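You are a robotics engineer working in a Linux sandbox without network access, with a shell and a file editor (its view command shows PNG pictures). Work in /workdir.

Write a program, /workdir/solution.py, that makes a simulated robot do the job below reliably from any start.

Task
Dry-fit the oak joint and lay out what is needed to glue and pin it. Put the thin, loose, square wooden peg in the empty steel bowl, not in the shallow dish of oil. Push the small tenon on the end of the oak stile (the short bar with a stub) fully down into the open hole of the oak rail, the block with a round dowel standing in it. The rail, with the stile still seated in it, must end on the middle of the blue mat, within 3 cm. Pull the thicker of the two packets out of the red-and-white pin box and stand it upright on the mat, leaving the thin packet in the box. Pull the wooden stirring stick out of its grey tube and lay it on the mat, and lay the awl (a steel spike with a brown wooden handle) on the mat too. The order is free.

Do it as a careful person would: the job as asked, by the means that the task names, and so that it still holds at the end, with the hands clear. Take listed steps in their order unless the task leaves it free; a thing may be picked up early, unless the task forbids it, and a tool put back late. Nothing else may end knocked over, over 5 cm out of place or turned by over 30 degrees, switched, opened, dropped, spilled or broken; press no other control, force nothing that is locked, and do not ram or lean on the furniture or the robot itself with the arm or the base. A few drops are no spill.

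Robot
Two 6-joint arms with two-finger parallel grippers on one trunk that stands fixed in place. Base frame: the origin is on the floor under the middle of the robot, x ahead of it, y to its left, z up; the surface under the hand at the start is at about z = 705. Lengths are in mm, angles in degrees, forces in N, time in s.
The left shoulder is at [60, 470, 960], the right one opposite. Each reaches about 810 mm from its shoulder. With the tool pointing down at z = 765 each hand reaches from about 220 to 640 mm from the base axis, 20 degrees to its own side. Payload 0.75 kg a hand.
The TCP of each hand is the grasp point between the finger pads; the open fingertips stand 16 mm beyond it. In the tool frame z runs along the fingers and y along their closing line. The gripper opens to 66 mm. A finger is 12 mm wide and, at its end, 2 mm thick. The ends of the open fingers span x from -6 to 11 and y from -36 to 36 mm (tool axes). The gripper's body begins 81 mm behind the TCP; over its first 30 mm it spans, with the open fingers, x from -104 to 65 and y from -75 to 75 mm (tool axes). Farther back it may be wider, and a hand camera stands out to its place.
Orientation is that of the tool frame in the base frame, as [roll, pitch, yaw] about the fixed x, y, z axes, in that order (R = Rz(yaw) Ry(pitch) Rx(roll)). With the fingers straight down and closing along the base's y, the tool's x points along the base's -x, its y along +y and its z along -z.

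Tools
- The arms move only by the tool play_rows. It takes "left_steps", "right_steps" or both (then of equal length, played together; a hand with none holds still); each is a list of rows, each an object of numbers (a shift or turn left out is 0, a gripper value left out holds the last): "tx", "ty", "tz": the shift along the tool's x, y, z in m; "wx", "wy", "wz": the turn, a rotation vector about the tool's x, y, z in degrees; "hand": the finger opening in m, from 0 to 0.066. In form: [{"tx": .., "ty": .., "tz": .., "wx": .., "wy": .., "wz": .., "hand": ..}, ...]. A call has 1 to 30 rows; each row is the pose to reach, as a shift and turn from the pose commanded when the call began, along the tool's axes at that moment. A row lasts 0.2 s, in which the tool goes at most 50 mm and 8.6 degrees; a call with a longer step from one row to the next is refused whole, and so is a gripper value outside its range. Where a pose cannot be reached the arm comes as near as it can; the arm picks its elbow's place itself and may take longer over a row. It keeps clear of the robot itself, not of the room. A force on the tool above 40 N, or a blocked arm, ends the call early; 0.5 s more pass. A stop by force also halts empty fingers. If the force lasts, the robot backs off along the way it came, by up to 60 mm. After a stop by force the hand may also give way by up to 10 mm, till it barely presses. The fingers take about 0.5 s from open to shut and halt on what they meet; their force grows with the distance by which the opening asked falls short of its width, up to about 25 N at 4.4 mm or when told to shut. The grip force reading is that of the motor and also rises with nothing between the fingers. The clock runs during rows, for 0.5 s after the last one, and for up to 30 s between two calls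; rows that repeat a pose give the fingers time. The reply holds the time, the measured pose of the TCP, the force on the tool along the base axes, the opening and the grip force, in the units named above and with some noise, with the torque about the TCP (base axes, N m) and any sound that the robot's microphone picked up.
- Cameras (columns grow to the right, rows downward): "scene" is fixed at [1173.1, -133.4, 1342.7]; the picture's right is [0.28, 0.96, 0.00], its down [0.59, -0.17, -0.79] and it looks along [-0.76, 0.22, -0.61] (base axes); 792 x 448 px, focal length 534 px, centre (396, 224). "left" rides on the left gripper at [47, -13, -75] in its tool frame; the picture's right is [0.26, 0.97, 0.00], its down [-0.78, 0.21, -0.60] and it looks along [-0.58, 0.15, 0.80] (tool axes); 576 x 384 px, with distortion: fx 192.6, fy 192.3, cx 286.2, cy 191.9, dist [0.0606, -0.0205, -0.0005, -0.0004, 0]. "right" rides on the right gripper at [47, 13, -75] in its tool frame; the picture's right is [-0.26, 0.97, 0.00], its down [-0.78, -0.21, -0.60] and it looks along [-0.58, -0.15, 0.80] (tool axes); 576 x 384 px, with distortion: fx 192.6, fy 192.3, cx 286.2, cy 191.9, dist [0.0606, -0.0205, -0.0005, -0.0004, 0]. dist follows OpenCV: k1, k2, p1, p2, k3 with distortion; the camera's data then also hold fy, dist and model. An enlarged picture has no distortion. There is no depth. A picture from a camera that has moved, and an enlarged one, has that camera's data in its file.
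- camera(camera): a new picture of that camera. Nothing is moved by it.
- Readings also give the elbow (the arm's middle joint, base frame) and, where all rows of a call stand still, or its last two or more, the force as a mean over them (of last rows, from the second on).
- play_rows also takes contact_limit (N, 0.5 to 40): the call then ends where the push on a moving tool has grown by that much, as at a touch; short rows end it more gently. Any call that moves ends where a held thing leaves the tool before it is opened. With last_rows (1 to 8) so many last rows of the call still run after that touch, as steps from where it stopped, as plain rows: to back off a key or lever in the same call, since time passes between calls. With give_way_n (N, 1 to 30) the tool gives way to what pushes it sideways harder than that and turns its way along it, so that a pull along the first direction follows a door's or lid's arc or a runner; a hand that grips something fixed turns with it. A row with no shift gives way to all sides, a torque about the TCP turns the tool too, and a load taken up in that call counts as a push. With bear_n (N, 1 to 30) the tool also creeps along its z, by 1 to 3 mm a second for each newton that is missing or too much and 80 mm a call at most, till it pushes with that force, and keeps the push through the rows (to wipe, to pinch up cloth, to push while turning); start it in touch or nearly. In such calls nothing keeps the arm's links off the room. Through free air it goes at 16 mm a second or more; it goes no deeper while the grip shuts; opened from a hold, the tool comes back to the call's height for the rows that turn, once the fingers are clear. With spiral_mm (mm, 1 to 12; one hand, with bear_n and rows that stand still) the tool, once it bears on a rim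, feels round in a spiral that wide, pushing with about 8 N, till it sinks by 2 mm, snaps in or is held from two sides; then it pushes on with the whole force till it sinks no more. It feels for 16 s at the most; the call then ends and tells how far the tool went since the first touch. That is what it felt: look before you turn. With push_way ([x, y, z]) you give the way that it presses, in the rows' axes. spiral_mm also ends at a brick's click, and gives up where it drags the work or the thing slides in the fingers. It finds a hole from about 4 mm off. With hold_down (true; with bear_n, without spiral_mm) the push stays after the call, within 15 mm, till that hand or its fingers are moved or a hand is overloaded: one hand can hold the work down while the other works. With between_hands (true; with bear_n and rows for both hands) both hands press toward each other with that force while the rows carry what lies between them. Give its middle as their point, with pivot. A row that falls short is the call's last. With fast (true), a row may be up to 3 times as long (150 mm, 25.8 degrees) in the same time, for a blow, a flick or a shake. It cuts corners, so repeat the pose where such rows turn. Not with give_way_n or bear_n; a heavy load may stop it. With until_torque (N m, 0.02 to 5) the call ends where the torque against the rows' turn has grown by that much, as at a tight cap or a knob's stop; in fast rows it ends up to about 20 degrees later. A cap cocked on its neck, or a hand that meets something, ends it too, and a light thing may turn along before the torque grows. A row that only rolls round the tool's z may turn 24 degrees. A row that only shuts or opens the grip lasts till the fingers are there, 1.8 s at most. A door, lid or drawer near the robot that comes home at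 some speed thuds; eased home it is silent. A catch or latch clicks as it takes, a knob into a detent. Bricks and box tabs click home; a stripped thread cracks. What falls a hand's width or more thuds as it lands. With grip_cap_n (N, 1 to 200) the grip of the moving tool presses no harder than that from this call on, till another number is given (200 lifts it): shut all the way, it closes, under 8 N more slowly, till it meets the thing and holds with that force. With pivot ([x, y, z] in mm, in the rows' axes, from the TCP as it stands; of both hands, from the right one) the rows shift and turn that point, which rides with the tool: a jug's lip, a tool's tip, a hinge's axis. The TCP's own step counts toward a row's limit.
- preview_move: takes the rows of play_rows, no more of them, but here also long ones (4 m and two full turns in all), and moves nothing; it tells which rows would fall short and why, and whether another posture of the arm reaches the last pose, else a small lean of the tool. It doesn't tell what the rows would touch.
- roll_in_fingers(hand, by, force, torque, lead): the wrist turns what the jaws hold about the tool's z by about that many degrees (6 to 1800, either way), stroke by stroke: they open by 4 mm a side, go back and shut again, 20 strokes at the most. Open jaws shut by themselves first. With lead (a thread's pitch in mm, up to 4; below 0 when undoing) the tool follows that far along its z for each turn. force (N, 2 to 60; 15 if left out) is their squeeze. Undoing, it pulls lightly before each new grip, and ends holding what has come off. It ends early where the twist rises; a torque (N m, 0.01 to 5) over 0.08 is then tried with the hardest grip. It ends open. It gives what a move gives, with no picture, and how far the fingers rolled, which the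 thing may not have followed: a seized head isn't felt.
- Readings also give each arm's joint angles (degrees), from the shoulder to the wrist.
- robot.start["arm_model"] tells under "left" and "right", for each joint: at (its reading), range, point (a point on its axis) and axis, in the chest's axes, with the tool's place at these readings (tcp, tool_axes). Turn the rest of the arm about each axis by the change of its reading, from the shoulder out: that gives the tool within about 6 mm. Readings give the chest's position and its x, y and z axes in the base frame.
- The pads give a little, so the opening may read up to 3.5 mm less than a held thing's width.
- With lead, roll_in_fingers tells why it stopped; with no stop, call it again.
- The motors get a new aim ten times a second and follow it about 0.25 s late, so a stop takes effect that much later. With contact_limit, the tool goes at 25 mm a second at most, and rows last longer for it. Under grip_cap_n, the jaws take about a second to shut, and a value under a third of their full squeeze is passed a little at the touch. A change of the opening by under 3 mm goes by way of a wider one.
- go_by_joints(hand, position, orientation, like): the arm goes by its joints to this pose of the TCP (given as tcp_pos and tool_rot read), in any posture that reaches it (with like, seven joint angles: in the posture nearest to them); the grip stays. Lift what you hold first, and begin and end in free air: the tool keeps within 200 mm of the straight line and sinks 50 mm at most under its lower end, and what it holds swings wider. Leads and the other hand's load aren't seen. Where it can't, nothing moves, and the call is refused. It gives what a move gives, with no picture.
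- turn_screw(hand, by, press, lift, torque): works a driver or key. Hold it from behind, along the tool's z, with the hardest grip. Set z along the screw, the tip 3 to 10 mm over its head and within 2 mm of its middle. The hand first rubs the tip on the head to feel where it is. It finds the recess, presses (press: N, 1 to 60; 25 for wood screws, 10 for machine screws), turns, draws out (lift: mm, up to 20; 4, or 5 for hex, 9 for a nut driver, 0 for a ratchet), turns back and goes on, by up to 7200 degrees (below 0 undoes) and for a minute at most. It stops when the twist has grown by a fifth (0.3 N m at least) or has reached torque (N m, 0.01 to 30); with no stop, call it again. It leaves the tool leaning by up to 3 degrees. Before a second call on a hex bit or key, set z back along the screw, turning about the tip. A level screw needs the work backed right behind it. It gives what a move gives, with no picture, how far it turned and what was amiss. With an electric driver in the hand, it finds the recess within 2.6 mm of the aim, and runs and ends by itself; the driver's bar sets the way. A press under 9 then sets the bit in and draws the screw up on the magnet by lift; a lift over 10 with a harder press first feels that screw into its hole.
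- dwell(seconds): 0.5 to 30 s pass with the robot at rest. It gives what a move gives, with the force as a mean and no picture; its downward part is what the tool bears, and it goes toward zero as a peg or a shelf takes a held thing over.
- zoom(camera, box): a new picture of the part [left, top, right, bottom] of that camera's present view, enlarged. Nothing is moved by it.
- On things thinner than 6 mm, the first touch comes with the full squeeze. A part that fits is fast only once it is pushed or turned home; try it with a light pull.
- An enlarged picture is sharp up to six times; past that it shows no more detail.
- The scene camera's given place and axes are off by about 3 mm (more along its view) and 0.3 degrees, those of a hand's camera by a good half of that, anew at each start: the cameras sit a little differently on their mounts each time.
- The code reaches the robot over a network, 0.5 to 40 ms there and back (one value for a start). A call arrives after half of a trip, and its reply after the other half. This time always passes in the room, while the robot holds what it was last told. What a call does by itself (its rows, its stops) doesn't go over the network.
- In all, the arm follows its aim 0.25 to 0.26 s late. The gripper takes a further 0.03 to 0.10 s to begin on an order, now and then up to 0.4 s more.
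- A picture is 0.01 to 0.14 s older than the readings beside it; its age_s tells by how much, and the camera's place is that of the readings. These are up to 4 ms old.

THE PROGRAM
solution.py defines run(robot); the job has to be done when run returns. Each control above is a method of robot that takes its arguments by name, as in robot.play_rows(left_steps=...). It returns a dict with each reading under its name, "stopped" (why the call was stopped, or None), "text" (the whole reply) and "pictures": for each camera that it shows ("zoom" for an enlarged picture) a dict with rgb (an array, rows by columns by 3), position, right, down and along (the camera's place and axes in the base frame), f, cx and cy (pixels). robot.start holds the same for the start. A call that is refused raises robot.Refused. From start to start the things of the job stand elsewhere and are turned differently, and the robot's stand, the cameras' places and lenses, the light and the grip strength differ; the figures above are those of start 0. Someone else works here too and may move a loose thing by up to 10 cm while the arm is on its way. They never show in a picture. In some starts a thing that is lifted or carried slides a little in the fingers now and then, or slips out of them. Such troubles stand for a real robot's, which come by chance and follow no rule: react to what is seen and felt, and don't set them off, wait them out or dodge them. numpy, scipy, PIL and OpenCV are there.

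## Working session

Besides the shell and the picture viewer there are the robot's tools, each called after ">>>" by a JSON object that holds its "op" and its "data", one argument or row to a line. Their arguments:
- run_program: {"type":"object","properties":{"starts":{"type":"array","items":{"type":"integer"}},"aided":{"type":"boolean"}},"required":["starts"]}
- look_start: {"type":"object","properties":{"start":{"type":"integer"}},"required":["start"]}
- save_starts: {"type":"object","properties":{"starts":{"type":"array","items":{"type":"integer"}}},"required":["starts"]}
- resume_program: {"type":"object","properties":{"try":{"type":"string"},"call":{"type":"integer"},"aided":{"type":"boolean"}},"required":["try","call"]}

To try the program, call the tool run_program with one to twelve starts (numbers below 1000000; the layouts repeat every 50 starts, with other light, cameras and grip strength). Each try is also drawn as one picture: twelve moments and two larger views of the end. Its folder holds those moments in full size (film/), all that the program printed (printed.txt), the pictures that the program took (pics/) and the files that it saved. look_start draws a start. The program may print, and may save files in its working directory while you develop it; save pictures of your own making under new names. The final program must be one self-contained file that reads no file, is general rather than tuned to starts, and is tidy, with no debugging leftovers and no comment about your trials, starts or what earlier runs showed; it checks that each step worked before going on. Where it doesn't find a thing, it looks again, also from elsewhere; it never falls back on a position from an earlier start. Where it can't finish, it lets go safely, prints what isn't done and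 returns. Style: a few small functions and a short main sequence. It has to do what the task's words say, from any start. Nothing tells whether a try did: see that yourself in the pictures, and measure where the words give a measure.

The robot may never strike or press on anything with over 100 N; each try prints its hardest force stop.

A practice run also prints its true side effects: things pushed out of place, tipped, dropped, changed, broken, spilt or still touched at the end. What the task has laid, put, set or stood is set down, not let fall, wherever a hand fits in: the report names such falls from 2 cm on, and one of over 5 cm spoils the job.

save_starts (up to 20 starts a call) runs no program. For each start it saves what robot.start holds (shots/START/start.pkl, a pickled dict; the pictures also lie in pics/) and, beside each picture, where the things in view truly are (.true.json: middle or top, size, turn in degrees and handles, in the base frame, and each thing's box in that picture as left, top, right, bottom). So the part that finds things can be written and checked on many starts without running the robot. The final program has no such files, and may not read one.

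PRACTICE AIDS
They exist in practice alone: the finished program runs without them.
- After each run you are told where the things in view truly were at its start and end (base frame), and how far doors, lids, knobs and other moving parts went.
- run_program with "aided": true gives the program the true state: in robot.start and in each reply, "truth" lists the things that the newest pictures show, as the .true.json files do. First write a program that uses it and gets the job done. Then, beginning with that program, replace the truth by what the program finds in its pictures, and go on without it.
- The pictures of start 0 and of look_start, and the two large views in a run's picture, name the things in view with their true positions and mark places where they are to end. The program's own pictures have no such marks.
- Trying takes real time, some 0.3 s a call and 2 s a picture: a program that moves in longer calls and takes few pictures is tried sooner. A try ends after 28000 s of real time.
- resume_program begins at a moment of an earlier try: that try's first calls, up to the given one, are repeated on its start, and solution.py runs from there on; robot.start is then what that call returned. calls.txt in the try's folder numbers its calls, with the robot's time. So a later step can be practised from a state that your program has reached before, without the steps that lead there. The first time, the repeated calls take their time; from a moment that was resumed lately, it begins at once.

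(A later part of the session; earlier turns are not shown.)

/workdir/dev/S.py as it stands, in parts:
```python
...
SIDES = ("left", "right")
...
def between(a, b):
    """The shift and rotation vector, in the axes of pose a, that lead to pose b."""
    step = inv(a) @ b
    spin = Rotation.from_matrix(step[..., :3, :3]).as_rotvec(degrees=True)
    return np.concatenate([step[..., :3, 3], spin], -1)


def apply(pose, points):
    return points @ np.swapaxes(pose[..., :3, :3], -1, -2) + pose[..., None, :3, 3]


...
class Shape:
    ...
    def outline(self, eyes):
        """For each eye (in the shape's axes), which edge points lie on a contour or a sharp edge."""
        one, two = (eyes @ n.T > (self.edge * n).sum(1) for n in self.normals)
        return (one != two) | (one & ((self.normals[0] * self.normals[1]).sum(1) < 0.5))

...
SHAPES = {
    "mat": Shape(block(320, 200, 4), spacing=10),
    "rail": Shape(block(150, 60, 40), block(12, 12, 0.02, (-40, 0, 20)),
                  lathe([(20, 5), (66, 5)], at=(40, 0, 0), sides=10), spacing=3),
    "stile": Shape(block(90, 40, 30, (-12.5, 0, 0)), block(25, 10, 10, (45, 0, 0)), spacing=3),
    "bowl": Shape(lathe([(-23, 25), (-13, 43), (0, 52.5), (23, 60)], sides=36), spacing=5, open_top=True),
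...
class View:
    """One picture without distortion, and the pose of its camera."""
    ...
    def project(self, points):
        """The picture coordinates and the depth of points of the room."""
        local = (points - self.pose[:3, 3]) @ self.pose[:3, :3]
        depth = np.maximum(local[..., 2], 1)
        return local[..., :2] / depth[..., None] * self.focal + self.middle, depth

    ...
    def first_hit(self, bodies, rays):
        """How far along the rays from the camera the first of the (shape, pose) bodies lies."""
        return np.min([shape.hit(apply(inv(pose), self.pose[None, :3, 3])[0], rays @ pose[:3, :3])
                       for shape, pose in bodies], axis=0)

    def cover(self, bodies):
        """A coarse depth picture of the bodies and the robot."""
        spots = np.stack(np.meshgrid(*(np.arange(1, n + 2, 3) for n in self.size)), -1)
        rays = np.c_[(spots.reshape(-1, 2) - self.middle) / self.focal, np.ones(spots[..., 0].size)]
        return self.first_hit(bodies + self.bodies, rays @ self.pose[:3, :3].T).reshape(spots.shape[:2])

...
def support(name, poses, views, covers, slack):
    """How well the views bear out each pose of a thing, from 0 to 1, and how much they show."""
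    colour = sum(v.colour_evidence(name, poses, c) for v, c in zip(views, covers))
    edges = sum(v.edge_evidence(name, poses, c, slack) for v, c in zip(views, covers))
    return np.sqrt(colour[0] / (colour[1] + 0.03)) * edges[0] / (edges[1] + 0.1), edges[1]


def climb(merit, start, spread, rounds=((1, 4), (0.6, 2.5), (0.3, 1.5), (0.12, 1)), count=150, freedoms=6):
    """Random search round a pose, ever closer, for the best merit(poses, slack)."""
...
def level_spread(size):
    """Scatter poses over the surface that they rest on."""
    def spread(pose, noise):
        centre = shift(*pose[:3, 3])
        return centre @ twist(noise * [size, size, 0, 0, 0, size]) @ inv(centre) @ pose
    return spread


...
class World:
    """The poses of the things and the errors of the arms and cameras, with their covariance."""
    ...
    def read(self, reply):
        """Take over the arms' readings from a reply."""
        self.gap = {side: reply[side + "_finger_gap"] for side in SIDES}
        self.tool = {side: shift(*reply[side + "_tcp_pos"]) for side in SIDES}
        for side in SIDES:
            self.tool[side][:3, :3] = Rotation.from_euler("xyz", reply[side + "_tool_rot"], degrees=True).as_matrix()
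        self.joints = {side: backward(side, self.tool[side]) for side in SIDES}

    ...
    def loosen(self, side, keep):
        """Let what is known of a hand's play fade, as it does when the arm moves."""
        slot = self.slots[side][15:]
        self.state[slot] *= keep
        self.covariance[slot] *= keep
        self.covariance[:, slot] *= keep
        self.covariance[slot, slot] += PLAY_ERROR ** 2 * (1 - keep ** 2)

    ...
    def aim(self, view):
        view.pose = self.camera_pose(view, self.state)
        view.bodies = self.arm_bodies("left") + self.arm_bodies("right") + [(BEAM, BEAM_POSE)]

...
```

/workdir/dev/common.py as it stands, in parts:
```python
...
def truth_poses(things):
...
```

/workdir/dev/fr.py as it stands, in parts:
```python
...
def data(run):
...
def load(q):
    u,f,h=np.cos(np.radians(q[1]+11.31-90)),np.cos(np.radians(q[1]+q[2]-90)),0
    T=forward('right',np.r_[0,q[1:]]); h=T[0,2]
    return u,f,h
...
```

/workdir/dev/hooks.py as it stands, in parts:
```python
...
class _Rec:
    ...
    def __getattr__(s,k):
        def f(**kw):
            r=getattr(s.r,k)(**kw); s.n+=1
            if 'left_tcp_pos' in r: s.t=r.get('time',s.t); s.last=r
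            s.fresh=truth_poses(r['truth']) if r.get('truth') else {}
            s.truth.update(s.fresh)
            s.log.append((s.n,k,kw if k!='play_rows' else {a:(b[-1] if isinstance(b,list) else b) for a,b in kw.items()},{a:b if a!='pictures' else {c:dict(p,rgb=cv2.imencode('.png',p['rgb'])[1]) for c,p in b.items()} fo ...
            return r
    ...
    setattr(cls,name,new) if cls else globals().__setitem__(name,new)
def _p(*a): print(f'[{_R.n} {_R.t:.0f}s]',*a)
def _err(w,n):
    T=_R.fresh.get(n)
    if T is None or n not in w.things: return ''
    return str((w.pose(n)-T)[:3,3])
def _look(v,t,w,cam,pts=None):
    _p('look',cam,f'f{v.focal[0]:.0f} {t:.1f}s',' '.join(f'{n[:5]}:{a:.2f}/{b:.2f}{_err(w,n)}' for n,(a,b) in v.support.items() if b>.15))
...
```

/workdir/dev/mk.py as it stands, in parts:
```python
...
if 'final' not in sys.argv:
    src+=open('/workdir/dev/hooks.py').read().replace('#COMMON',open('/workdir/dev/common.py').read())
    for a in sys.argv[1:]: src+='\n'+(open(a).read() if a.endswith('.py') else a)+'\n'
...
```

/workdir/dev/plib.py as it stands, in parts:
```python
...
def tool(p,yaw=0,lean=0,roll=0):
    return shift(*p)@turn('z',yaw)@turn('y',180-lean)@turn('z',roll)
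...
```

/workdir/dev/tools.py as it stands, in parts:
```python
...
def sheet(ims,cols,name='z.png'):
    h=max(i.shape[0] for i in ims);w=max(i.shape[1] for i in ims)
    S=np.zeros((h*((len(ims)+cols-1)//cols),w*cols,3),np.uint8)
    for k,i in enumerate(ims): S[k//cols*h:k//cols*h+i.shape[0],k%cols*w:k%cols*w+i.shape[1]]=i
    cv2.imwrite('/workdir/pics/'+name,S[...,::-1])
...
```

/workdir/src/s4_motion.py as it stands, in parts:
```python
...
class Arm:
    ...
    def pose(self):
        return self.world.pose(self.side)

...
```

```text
[40 55s]     slide right miss [1.6 0.7 1.7] [-0.2  0.4 -0.2] at [ 331.6 -329.3  861.7] lead [ 0.   0.   0.4  0.1 -0.3 -0.3] F [4.2, 0.9, 6.7] 
[41 56s]     slide right miss [-1.3 -0.5 -0.9] [ 0.1  0.  -0.1] at [ 353.7 -330.5  859.1] lead [-0.1  0.1 -1.   0.1  0.4 -0.2] F [-14.5, -5.5, -0.4] 
[42 57s]     slide right miss [1.  0.6 0.3] [ 0.  -0.1 -0.2] at [ 331.  -329.4  860.3] lead [ 0.1 -2.   0.5 -0.2 -0.5  0. ] F [14.1, 6.2, -2.9] 
calls 42 sim 56.9 cpu 2

start 18: the program ran to its end; ended at 57 s after 42 calls; force stops 0; side effects: none; picture: runs/007_start18/film.png
truly, at the start (base frame, mm): square oak peg middle [358.0, -32.0, 750.0], turned -86.0 degrees; steel parts dish middle [451.0, 170.0, 728.0], turned -44.0 degrees; tenoned oak stile middle [372.0, -180.0, 720.0], turned -90.0 degrees; rail mortise top [369.0, -43.0, 717.0], turned -90.0 degrees; dowelled oak rail middle [369.0, -3.0, 725.0], turned -90.0 degrees; top side of the mat top [630.0, -110.0, 709.0], turned -90.0 degrees; thick pin packet middle [628.0, 164.0, 752.0], turned -90.0 degrees; stirring stick middle [485.0, 290.0, 808.0], turned -90.0 degrees; marking awl middle [766.0, 348.0, 725.0], turned 180.0 degrees; tight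 dowel middle [369.0, 37.0, 761.0], slid to 0.0 (shut 0.0, open 20.0); stick holder middle [470.0, 290.0, 760.0], turned -90.0 degrees; thin pin packet middle [660.0, 125.0, 763.0], turned -90.0 degrees; panel pin box middle [640.0, 150.0, 742.0], turned -90.0 degrees; non-slip mat middle [630.0, -110.0, 707.0], turned -90.0 degrees
truly, at the end (base frame, mm): square oak peg middle [358.0, -32.0, 750.0], turned -86.0 degrees; steel parts dish middle [451.0, 170.0, 728.0], turned -44.0 degrees; tenoned oak stile middle [372.0, -180.0, 720.0], turned -90.0 degrees; rail mortise top [369.0, -43.0, 717.0], turned -90.0 degrees; dowelled oak rail middle [369.0, -3.0, 725.0], turned -90.0 degrees; top side of the mat top [630.0, -110.0, 709.0], turned -90.0 degrees; thick pin packet middle [628.0, 164.0, 752.0], turned -90.0 degrees; stirring stick middle [485.0, 290.0, 808.0], turned -90.0 degrees; marking awl middle [766.0, 348.0, 725.0], turned 180.0 degrees; abrasives drawer middle [504.0, -213.0, 551.0], slid to 0.0 (shut 0.0, open 380.0); stick holder middle [470.0, 290.0, 760.0], turned -90.0 degrees; tight dowel middle [369.0, 37.0, 761.0], slid to 0.0 (shut 0.0, open 20.0); non-slip mat middle [630.0, -110.0, 707.0], turned -90.0 degrees; glue brush middle [720.0, -410.0, 713.0], turned 8.0 degrees
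truly, parts that move: tight dowel slides from 0 (shut) to 20 (open) mm: 0 at the start, 0 to 0 on the way, 0 at the end; sander switch turns from -12 (shut) to 12 (open) degrees: -12 at the start, -12 to -12 on the way, -12 at the end; moisture meter key slides from 0 (shut) to 2 (open) mm: -0 at the start, -0 to -0 on the way, -0 at the end; abrasives drawer slides from 0 (shut) to 380 (open) mm: 0 at the start, 0 to 0 on the way, 0 at the end
6 32s]     slide left miss [-0.2 -0.8 -0.8] [ 0.  -0.2  0.2] at [599.8 299.2 899.2] lead [ 0.  -2.8  0.3  0.  -0.5 -0.3] F [19.1, -5.6, -3.3] 
[27 34s]     travel left miss [ 1.3 -0.2  0.5] [0.2 0.4 0. ] at [421.3 419.8 900.5] lead [-0.2 -2.2  0.2 -0.1  0.5 -0.4] F [16.4, -3.0, -4.6] 
[28 35s]     slide left miss [-0.5  0.5 -0.1] [ 0.1 -0.  -0. ] at [419.5 420.5 924.9] lead [-0.2 -2.  -0.9  0.3  0.4 -0.4] F [0.4, -1.5, -9.3] 
[29 36s]     slide left miss [-0.4  0.3  1.1] [0.  0.3 0.1] at [419.6 420.3 901.1] lead [-0.   0.2 -0.1  0.2 -0.1 -0.4] F [2.9, -0.1, 7.3] 
[30 38s]     slide left miss [-0.6  0.2 -1.3] [-0.   0.  -0.4] at [444.4 420.2 898.7] lead [-0.1  0.1 -1.  -0.2  0.4  0. ] F [-15.4, 2.0, -2.0] 
[31 39s]     slide left miss [ 0.5  1.  -0.4] [ 0.2 -0.2 -0. ] at [420.5 421.  899.6] lead [ 0.2 -2.2  0.3  0.1 -0.4  0.1] F [16.5, -1.2, -2.0] 
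[32 41s]     travel left miss [ 0.2 -0.1 -1.1] [-0.1 -0.2 -0.2] at [ 300.2  469.9 1038.9] lead [-0.1 -1.7  0.2  0.1  0.1  0.5] F [13.3, -0.6, 4.1] 
[33 45s]     travel right miss [-1.  -0.1 -1.2] [-0.1 -0.2  0. ] at [ 559.  -230.1  878.8] lead [ 0.1 -0.2 -1.   0.1 -0.4 -0.1] F [-14.2, -9.1, 1.9] 
[34 46s]     slide right miss [0.5 0.2 0.2] [0.1 0.1 0. ] at [ 560.5 -229.8  905.2] lead [-0.1 -2.6 -0.9 -0.   0.2  0. ] F [-2.4, -0.9, -10.0] 
[35 47s]     slide right miss [-0.9 -0.9 -1. ] [-0.1 -0.3  0. ] at [ 559.1 -230.9  879. ] lead [ 0.2 -0.1  0.  -0.1 -0.5  0.2] F [4.5, 1.7, 5.5] 
[36 49s]     slide right miss [-1.1 -0.7 -1.4] [-0.1 -0.4  0. ] at [ 583.9 -230.7  878.6] lead [-0.2 -0.2 -0.9  0.3 -0.2 -0.3] F [-16.9, -7.4, 0.8] 
[37 50s]     slide right miss [ 0.5 -0.7 -0.1] [-0.2 -0.1  0. ] at [ 560.5 -230.7  879.9] lead [ 0.2 -2.7  0.3  0.1 -0.5 -0.1] F [19.5, 8.6, -3.9] 
[38 52s]     travel right miss [-0.2  0.7  0.9] [0.2 0.3 0.3] at [ 329.8 -329.3  860.9] lead [ 0.1  0.1  0.  -0.  -0.1  0.2] F [2.5, 2.5, 6.9] 
[39 54s]     slide right miss [ 0.3 -1.  -0.6] [-0.1  0.1  0.1] at [ 330.3 -331.   884.4] lead [ 0.  -1.7 -0.8 -0.1  0.3  0.4] F [-2.0, 0.8, -10.5] 
[40 55s]     slide right miss [ 1.  -0.2  1.7] [ 0.1  0.4 -0.4] at [ 331.  -330.2  861.7] lead [ 0.3  0.2  0.1  0.1 -0.2  0.1] F [2.7, 0.5, 7.1] 
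[41 56s]     slide right miss [-1.1 -1.2 -1. ] [-0.1 -0.   0. ] at [ 353.9 -331.2  859. ] lead [-0.1  0.2 -1.  -0.1  0.4 -0.2] F [-13.4, -5.1, -0.7] 
[42 57s]     slide right miss [1.3 0.2 0.7] [0.2 0.2 0.1] at [ 331.3 -329.8  860.7] lead [ 0.3 -1.8  0.3 -0.  -0.2  0.6] F [13.1, 5.5, -3.9] 
calls 42 sim 57.1 cpu 2

start 19: the program ran to its end; ended at 56 s after 42 calls; force stops 0; side effects: none; picture: runs/007_start19/film.png
truly, at the start (base frame, mm): square oak peg middle [416.0, -143.0, 750.0], turned -86.0 degrees; steel parts dish middle [371.0, 128.0, 728.0], turned -97.0 degrees; tenoned oak stile middle [322.0, -230.0, 720.0], turned -90.0 degrees; rail mortise top [427.0, -154.0, 717.0], turned -90.0 degrees; dowelled oak rail middle [427.0, -114.0, 725.0], turned -90.0 degrees; top side of the mat top [580.0, -160.0, 709.0], turned -90.0 degrees; thick pin packet middle [578.0, 114.0, 752.0], turned -90.0 degrees; stirring stick middle [435.0, 240.0, 808.0], turned -90.0 degrees; marking awl middle [596.0, 210.0, 725.0], turned 81.0 degrees; stick holder middle [420.0, 240.0, 760.0], turned -90.0 degrees; tight dowel middle [427.0, -74.0, 761.0], slid to 0.0 (shut 0.0, open 20.0); thin pin packet middle [610.0, 75.0, 763.0], turned -90.0 degrees; panel pin box middle [590.0, 100.0, 742.0], turned -90.0 degrees; non-slip mat middle [580.0, -160.0, 707.0], turned -90.0 degrees; glue brush middle [670.0, -460.0, 713.0], turned 8.0 degrees
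truly, at the end (base frame, mm): square oak peg middle [416.0, -143.0, 750.0], turned -86.0 degrees; steel parts dish middle [371.0, 128.0, 728.0], turned -97.0 degrees; tenoned oak stile middle [322.0, -230.0, 720.0], turned -90.0 degrees; dowelled oak rail middle [427.0, -114.0, 725.0], turned -90.0 degrees; top side of the mat top [580.0, -160.0, 709.0], turned -90.0 degrees; thick pin packet middle [578.0, 114.0, 752.0], turned -90.0 degrees; stirring stick middle [435.0, 240.0, 808.0], turned -90.0 degrees; marking awl middle [596.0, 210.0, 725.0], turned 81.0 degrees; tight dowel middle [427.0, -74.0, 761.0], slid to 0.0 (shut 0.0, open 20.0); non-slip mat middle [580.0, -160.0, 707.0], turned -90.0 degrees; abrasives drawer middle [454.0, -263.0, 551.0], slid to 0.0 (shut 0.0, open 380.0); stick holder middle [420.0, 240.0, 760.0], turned -90.0 degrees; glue brush middle [670.0, -460.0, 713.0], turned 8.0 degrees
truly, parts that move: tight dowel slides from 0 (shut) to 20 (open) mm: 0 at the start, 0 to 0 on the way, 0 at the end; sander switch turns from -12 (shut) to 12 (open) degrees: -12 at the start, -12 to -12 on the way, -12 at the end; moisture meter key slides from 0 (shut) to 2 (open) mm: -0 at the start, -0 to -0 on the way, -0 at the end; abrasives drawer slides from 0 (shut) to 380 (open) mm: 0 at the start, 0 to 0 on the way, 0 at the end
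0.4] 
[26 30s]     slide left miss [-0.7 -1.2 -0. ] [-0.4  0.   0.9] at [599.3 298.8 900. ] lead [ 0.1 -2.6  0.1  0.1 -0.3 -0. ] F [18.3, -4.5, -2.9] 
[27 33s]     travel left miss [0.6 0.9 2. ] [ 0.2  0.2 -0.3] at [420.6 420.9 902. ] lead [-0.1 -2.   0.2 -0.  -0.   0.1] F [13.6, -3.6, -4.1] 
[28 34s]     slide left miss [0.2 0.2 0.7] [0.  0.1 0.2] at [420.2 420.2 925.7] lead [ 0.2 -1.9 -0.7  0.2  0.1  0.1] F [-0.1, 0.4, -8.7] 
[29 35s]     slide left miss [-0.8 -0.3  1. ] [-0.1  0.2 -0. ] at [419.2 419.7 901. ] lead [ 0.2  0.2 -0.1 -0.2 -0.2 -0.1] F [1.8, 0.2, 6.3] 
[30 36s]     slide left miss [-0.5  0.3 -0.6] [-0.1 -0.2 -0.4] at [444.5 420.3 899.4] lead [-0.1 -0.  -0.7 -0.3 -0.   0.3] F [-13.3, 0.0, -0.5] 
[31 37s]     slide left miss [1.  1.2 0.8] [ 0.1  0.  -0.2] at [421.  421.2 900.8] lead [ 0.3 -2.1  0.4 -0.1 -0.5  0.6] F [15.1, -1.4, -1.5] 
[32 40s]     travel left miss [-0.6 -1.4  0.1] [-0.3 -0.2  0.3] at [ 299.4  468.6 1040.1] lead [-0.2 -1.5  0.3 -0.1 -0.1 -0.1] F [12.9, -1.2, 2.2] 
[33 44s]     travel right miss [-1.1  0.  -0.6] [-0.2 -0.3 -0.1] at [ 558.9 -230.   879.4] lead [ 0.  -0.1 -0.9  0.1 -0.6 -0.3] F [-14.7, -8.6, 2.8] 
[34 45s]     slide right miss [-0.1 -0.7 -1.1] [-0.1 -0.4 -0.1] at [ 559.9 -230.7  903.9] lead [-0.1 -2.7 -0.7  0.  -0.3 -0.1] F [-1.5, 0.4, -9.6] 
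[35 46s]     slide right miss [-0.2 -0.4  0. ] [-0.1 -0.1  0.1] at [ 559.8 -230.4  880. ] lead [ 0.1 -0.1  0.2  0.1 -0.5 -0. ] F [3.6, 1.8, 7.0] 
[36 47s]     slide right miss [-0.4 -0.6 -1.1] [-0.  -0.4  0.1] at [ 584.6 -230.6  878.9] lead [-0.1 -0.3 -0.7  0.1 -0.3  0. ] F [-15.9, -6.8, 2.8] 
[37 48s]     slide right miss [-0.1 -0.4 -0.7] [ 0.1 -0.1  0.2] at [ 559.9 -230.4  879.3] lead [ 0.2 -2.6  0.1 -0.6 -0.3  0.8] F [18.9, 9.7, -4.3] 
[38 51s]     travel right miss [0.3 1.5 0.7] [0.3 0.2 0.4] at [ 330.3 -328.5  860.7] lead [ 0.2 -0.1  0.2 -0.2 -0.2  0.4] F [3.2, 0.8, 6.7] 
[39 52s]     slide right miss [-0.5 -1.5 -0.9] [-0.2 -0.3 -0.3] at [ 329.5 -331.5  884.1] lead [-0.  -1.8 -0.7 -0.  -0.   0.1] F [-0.4, -0.7, -10.9] 
[40 54s]     slide right miss [0.4 0.4 2. ] [0.1 0.1 0.1] at [ 330.4 -329.6  862. ] lead [ 0.2  0.1  0.3  0.1 -0.6 -0. ] F [3.2, 0.7, 7.6] 
[41 55s]     slide right miss [-1.7 -0.5 -1. ] [-0.2 -0.   0. ] at [ 353.3 -330.5  859. ] lead [-0.3  0.2 -1.1  0.1  0.4 -0.5] F [-14.1, -5.1, -0.4] 
[42 56s]     slide right miss [0.5 0.3 0.4] [-0.1  0.2  0.1] at [ 330.5 -329.7  860.4] lead [ 0.1 -1.7  0.2  0.4 -0.2  0.1] F [14.6, 7.1, -4.0] 
calls 42 sim 55.9 cpu 2

start 32: the program ran to its end; ended at 58 s after 42 calls; force stops 0; side effects: none; picture: runs/007_start32/film.png
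truly, at the start (base frame, mm): square oak peg middle [416.0, -157.0, 750.0], turned -86.0 degrees; steel parts dish middle [312.0, 223.0, 728.0], turned -78.0 degrees; tenoned oak stile middle [323.0, -180.0, 720.0], turned -90.0 degrees; rail mortise top [427.0, -168.0, 717.0], turned -90.0 degrees; dowelled oak rail middle [427.0, -128.0, 725.0], turned -90.0 degrees; top side of the mat top [580.0, -110.0, 709.0], turned -90.0 degrees; thick pin packet middle [578.0, 164.0, 752.0], turned -90.0 degrees; stirring stick middle [435.0, 290.0, 808.0], turned -90.0 degrees; marking awl middle [612.0, 347.0, 725.0], turned -140.0 degrees; stick holder middle [420.0, 290.0, 760.0], turned -90.0 degrees; tight dowel middle [427.0, -88.0, 761.0], slid to 0.0 (shut 0.0, open 20.0); thin pin packet middle [610.0, 125.0, 763.0], turned -90.0 degrees; panel pin box middle [590.0, 150.0, 742.0], turned -90.0 degrees
truly, at the end (base frame, mm): square oak peg middle [416.0, -157.0, 750.0], turned -86.0 degrees; steel parts dish middle [312.0, 223.0, 728.0], turned -78.0 degrees; tenoned oak stile middle [323.0, -180.0, 720.0], turned -90.0 degrees; rail mortise top [427.0, -168.0, 717.0], turned -90.0 degrees; dowelled oak rail middle [427.0, -128.0, 725.0], turned -90.0 degrees; top side of the mat top [580.0, -110.0, 709.0], turned -90.0 degrees; thick pin packet middle [578.0, 164.0, 752.0], turned -90.0 degrees; stirring stick middle [435.0, 290.0, 808.0], turned -90.0 degrees; marking awl middle [612.0, 347.0, 725.0], turned -140.0 degrees; tight dowel middle [427.0, -88.0, 761.0], slid to 0.0 (shut 0.0, open 20.0); abrasives drawer middle [454.0, -213.0, 551.0], slid to 0.0 (shut 0.0, open 380.0); stick holder middle [420.0, 290.0, 760.0], turned -90.0 degrees;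 non-slip mat middle [580.0, -110.0, 707.0], turned -90.0 degrees; glue brush middle [670.0, -410.0, 713.0], turned 8.0 degrees
truly, parts that move: tight dowel slides from 0 (shut) to 20 (open) mm: 0 at the start, 0 to 0 on the way, 0 at the end; sander switch turns from -12 (shut) to 12 (open) degrees: -12 at the start, -12 to -12 on the way, -12 at the end; moisture meter key slides from 0 (shut) to 2 (open) mm: -0 at the start, -0 to -0 on the way, -0 at the end; abrasives drawer slides from 0 (shut) to 380 (open) mm: 0 at the start, 0 to 0 on the way, 0 at the end
2s]     slide left miss [-0.4  0.8 -0.2] [ 0.1 -0.1  0.2] at [599.6 300.8 899.8] lead [ 0.2 -2.6  0.   0.  -0.3 -0.1] F [18.0, -4.3, -3.7] 
[27 35s]     travel left miss [-0.7  0.3  1.3] [ 0.2  0.2 -0.3] at [419.3 420.3 901.3] lead [-0.2 -1.9 -0.1 -0.   0.2 -0. ] F [12.1, -2.1, -3.5] 
[28 36s]     slide left miss [-0.6  0.6 -0.3] [-0.1  0.2 -0. ] at [419.4 420.6 924.7] lead [-0.  -1.8 -1.1  0.   0.5  0.4] F [0.5, -1.8, -9.8] 
[29 37s]     slide left miss [-0.3  0.5 -1. ] [0.3 0.1 0.2] at [419.7 420.5 899. ] lead [ 0.1 -0.1 -0.2  0.1  0.1 -0. ] F [0.0, 1.2, 4.8] 
[30 38s]     slide left miss [ 0.3 -0.4 -0.4] [-0.1 -0.1  0.1] at [445.3 419.6 899.6] lead [-0.2 -0.3 -0.6  0.1 -0.  -0.3] F [-14.3, 0.6, -1.3] 
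[31 39s]     slide left miss [0.3 0.6 0.2] [-0.1 -0.2  0.1] at [420.3 420.6 900.2] lead [ 0.3 -2.2  0.4 -0.3 -0.6  0.3] F [15.3, -1.1, -2.0] 
[32 42s]     travel left miss [-0.9  1.3  0.1] [ 0.3 -0.   0. ] at [ 299.1  471.3 1040.1] lead [-0.1 -1.3  0.2  0.   0.   0.3] F [11.0, -2.4, 2.9] 
[33 46s]     travel right miss [-0.6  0.4  2. ] [-0.1 -0.  -0.1] at [ 559.4 -229.6  882. ] lead [ 0.   0.1 -0.8 -0.  -0.6 -0.1] F [-9.1, -4.9, 4.1] 
[34 47s]     slide right miss [0.8 0.3 1.1] [ 0.2  0.  -0.2] at [ 560.8 -229.7  906.1] lead [-0.1 -2.5 -0.6 -0.4 -0.1  0.2] F [0.6, 1.6, -9.9] 
[35 48s]     slide right miss [-1.4 -1.2 -1.4] [-0.1 -0.2  0. ] at [ 558.6 -231.2  878.6] lead [ 0.2 -0.1 -0.2 -0.1 -0.2  0.1] F [2.4, -0.4, 6.9] 
[36 49s]     slide right miss [-0.5 -1.2 -2.6] [-0.   0.  -0.2] at [ 584.5 -231.2  877.4] lead [-0.  -0.2 -1.3  0.2  0.6 -0.3] F [-14.7, -7.1, 1.2] 
[37 50s]     slide right miss [ 0.   0.  -0.2] [-0.1 -0.1  0.1] at [ 560.  -230.   879.8] lead [ 0.1 -2.6  0.2  0.1 -0.5 -0.1] F [16.7, 7.6, -4.3] 
[38 54s]     travel right miss [-0.3  0.8  0.3] [0.2 0.3 0.3] at [ 329.7 -329.2  860.3] lead [ 0.1  0.1 -0.  -0.   0.   0.2] F [0.7, 0.2, 6.2] 
[39 55s]     slide right miss [ 0.2 -0.4  0.2] [-0.   0.2  0. ] at [ 330.2 -330.4  885.2] lead [-0.1 -1.6 -0.8 -0.2  0.3  0.2] F [0.5, 1.2, -9.9] 
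[40 56s]     slide right miss [-0.8  0.4  1.4] [-0.2  0.3  0.1] at [ 329.2 -329.6  861.4] lead [-0.1  0.3 -0.1  0.4 -0.2 -0.2] F [2.6, -0.3, 6.8] 
[41 57s]     slide right miss [-0.8  1.5 -1.3] [ 0.  -0.2 -0.3] at [ 354.2 -328.5  858.7] lead [-0.4 -0.1 -0.6  0.4  0.1 -0.8] F [-11.0, -5.2, 0.3] 
[42 58s]     slide right miss [ 0.4  0.2 -0.1] [ 0.2  0.  -0.2] at [ 330.4 -329.8  859.9] lead [ 0.3 -1.9  0.2 -0.1 -0.3  0.3] F [11.8, 5.1, -3.8] 
calls 42 sim 58.1 cpu 2
```

```bash
cd /workdir/dev; python3 - <<'E'
s=open('hooks.py').read()
s=s.replace("def _p(*a): print(f'[{_R.n} {_R.t:.0f}s]',*a)","_F=[]\ndef _p(*a):\n    if not _F: _F.append(open('dbg.txt','w'))\n    _print(f'[{_R.n} {_R.t:.0f}s]',*a,file=_F[0],flush=True)\n_print=print\ndef print(*a): _p('PRINT',*a); _print(*a)")
open('hooks.py','w').write(s)
E
cat >> tools.py <<'E'
class Replay:
    """feeds a recorded run to a World"""
    def __init__(s,run):
        d=f'/workdir/runs/{run}/'; s.log=pickle.load(open(d+'log.pkl','rb')); s.start=pickle.load(open(d+'start.pkl','rb')); s.truth=truth_poses(s.start.get('truth',[])); s.fresh={}
    def camera(s,**k): return s.now
    zoom=camera
    def looks(s,w):
        for n,k,kw,r in s.log:
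            s.n=n
            if 'left_tcp_pos' in r:
                b=dict(w.tool); w.read(r)
                for side in SIDES: w.loosen(side,np.exp(-norm(between(b[side],w.tool[side])*[1,1,1,4,4,4])/150))
            if r.get('pictures') and k in('camera','zoom'):
                s.now={'pictures':{c:dict(p,rgb=cv2.imdecode(p['rgb'],1)) for c,p in r['pictures'].items()}}; s.fresh=truth_poses(r.get('truth',[])); s.truth.update(s.fresh)
                yield kw['camera']
def rgb_of(v): return (np.clip(cv2.cvtColor(v.lab/np.float32([1,1.5,1.5]),cv2.COLOR_Lab2RGB),0,1)*255).astype(np.uint8)
def crop(v,T,name,size=300,r=85,bodies=()):
    c,d=v.project(T[:3,3]); k=size/2/(r*v.focal[0]/d); M=np.array([[k,0,size/2-k*c[0]],[0,k,size/2-k*c[1]]]); im=cv2.warpAffine(rgb_of(v),M,(size,size),flags=cv2.INTER_CUBIC)
    if name:
        sh=SHAPES[name]; P=apply(T,sh.edge[sh.outline(apply(inv(T),v.pose[None,:3,3]))[0]]); P=P[v.first_hit([(sh,T),*bodies],P-v.pose[:3,3])>.995]
        for u in v.project(P)[0]: cv2.circle(im,tuple(np.round(M@np.r_[u,1]).astype(int)),0,(0,255,0),-1)
    return im
G1=[f'007_start{s}' for s in (1,2,3,6,7,9,13,18,19,32)]
E
cat > c5.py <<'E'
from tools import *
import fr
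D=[d for r in G1 for d in fr.data(r)]
for j in range(6):
    for sg in(-1,1):
        R=[(np.r_[1,np.sin(np.radians(np.cumsum(q[[1,2,4]])+[11.31,0,0]))],l[j]) for s,q,l,dq,g,n in D if 1<dq[j]*sg<9]
        A,b=np.array([r[0] for r in R]),np.array([r[1] for r in R]); cols={1:[0,1,2],2:[0,2]}.get(j,[0]); x=np.linalg.lstsq(A[:,cols],b,rcond=None)[0]; print(j,sg,len(b),x.round(2).tolist(),round((A[:,cols]@x-b).std(),2))
ims=[];keep=[]
for run in G1:
    R=Replay(run); w=World(R); vs=[]
    for k,cam in enumerate(R.looks(w)):
        v=View(cam,next(iter(R.now['pictures'].values())),w.benches); w.aim(v)
        if k==4: break
    T=R.truth['awl']; cov=[v.cover([])]
    sc,P=climb(lambda ps,sl:support('awl',ps,[v],cov,sl)[0],T,level_spread(4))
    im=crop(v,P,'awl',340,75); cv2.putText(im,f'{run[4:]} {sc:.2f} f{v.focal[0]:.0f}',(5,15),0,.5,(255,0,0)); ims.append(im); keep.append((v,P))
sheet(ims,4); pickle.dump(keep,open('/tmp/awl.pkl','wb'))
E
python3 c5.py
```

```text
0 -1 45 [-0.17] 0.14
0 1 21 [0.18] 0.1
1 -1 90 [-0.79, -2.09, -0.66] 0.15
1 1 80 [0.89, -0.7, -0.78] 0.13
2 -1 80 [-1.24, 0.44] 0.21
2 1 90 [0.7, -0.59] 0.22
3 -1 36 [-0.14] 0.27
3 1 34 [0.03] 0.4
4 -1 92 [-0.33] 0.21
4 1 113 [0.18] 0.24
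5 -1 59 [-0.06] 0.39
5 1 41 [0.16] 0.36
```

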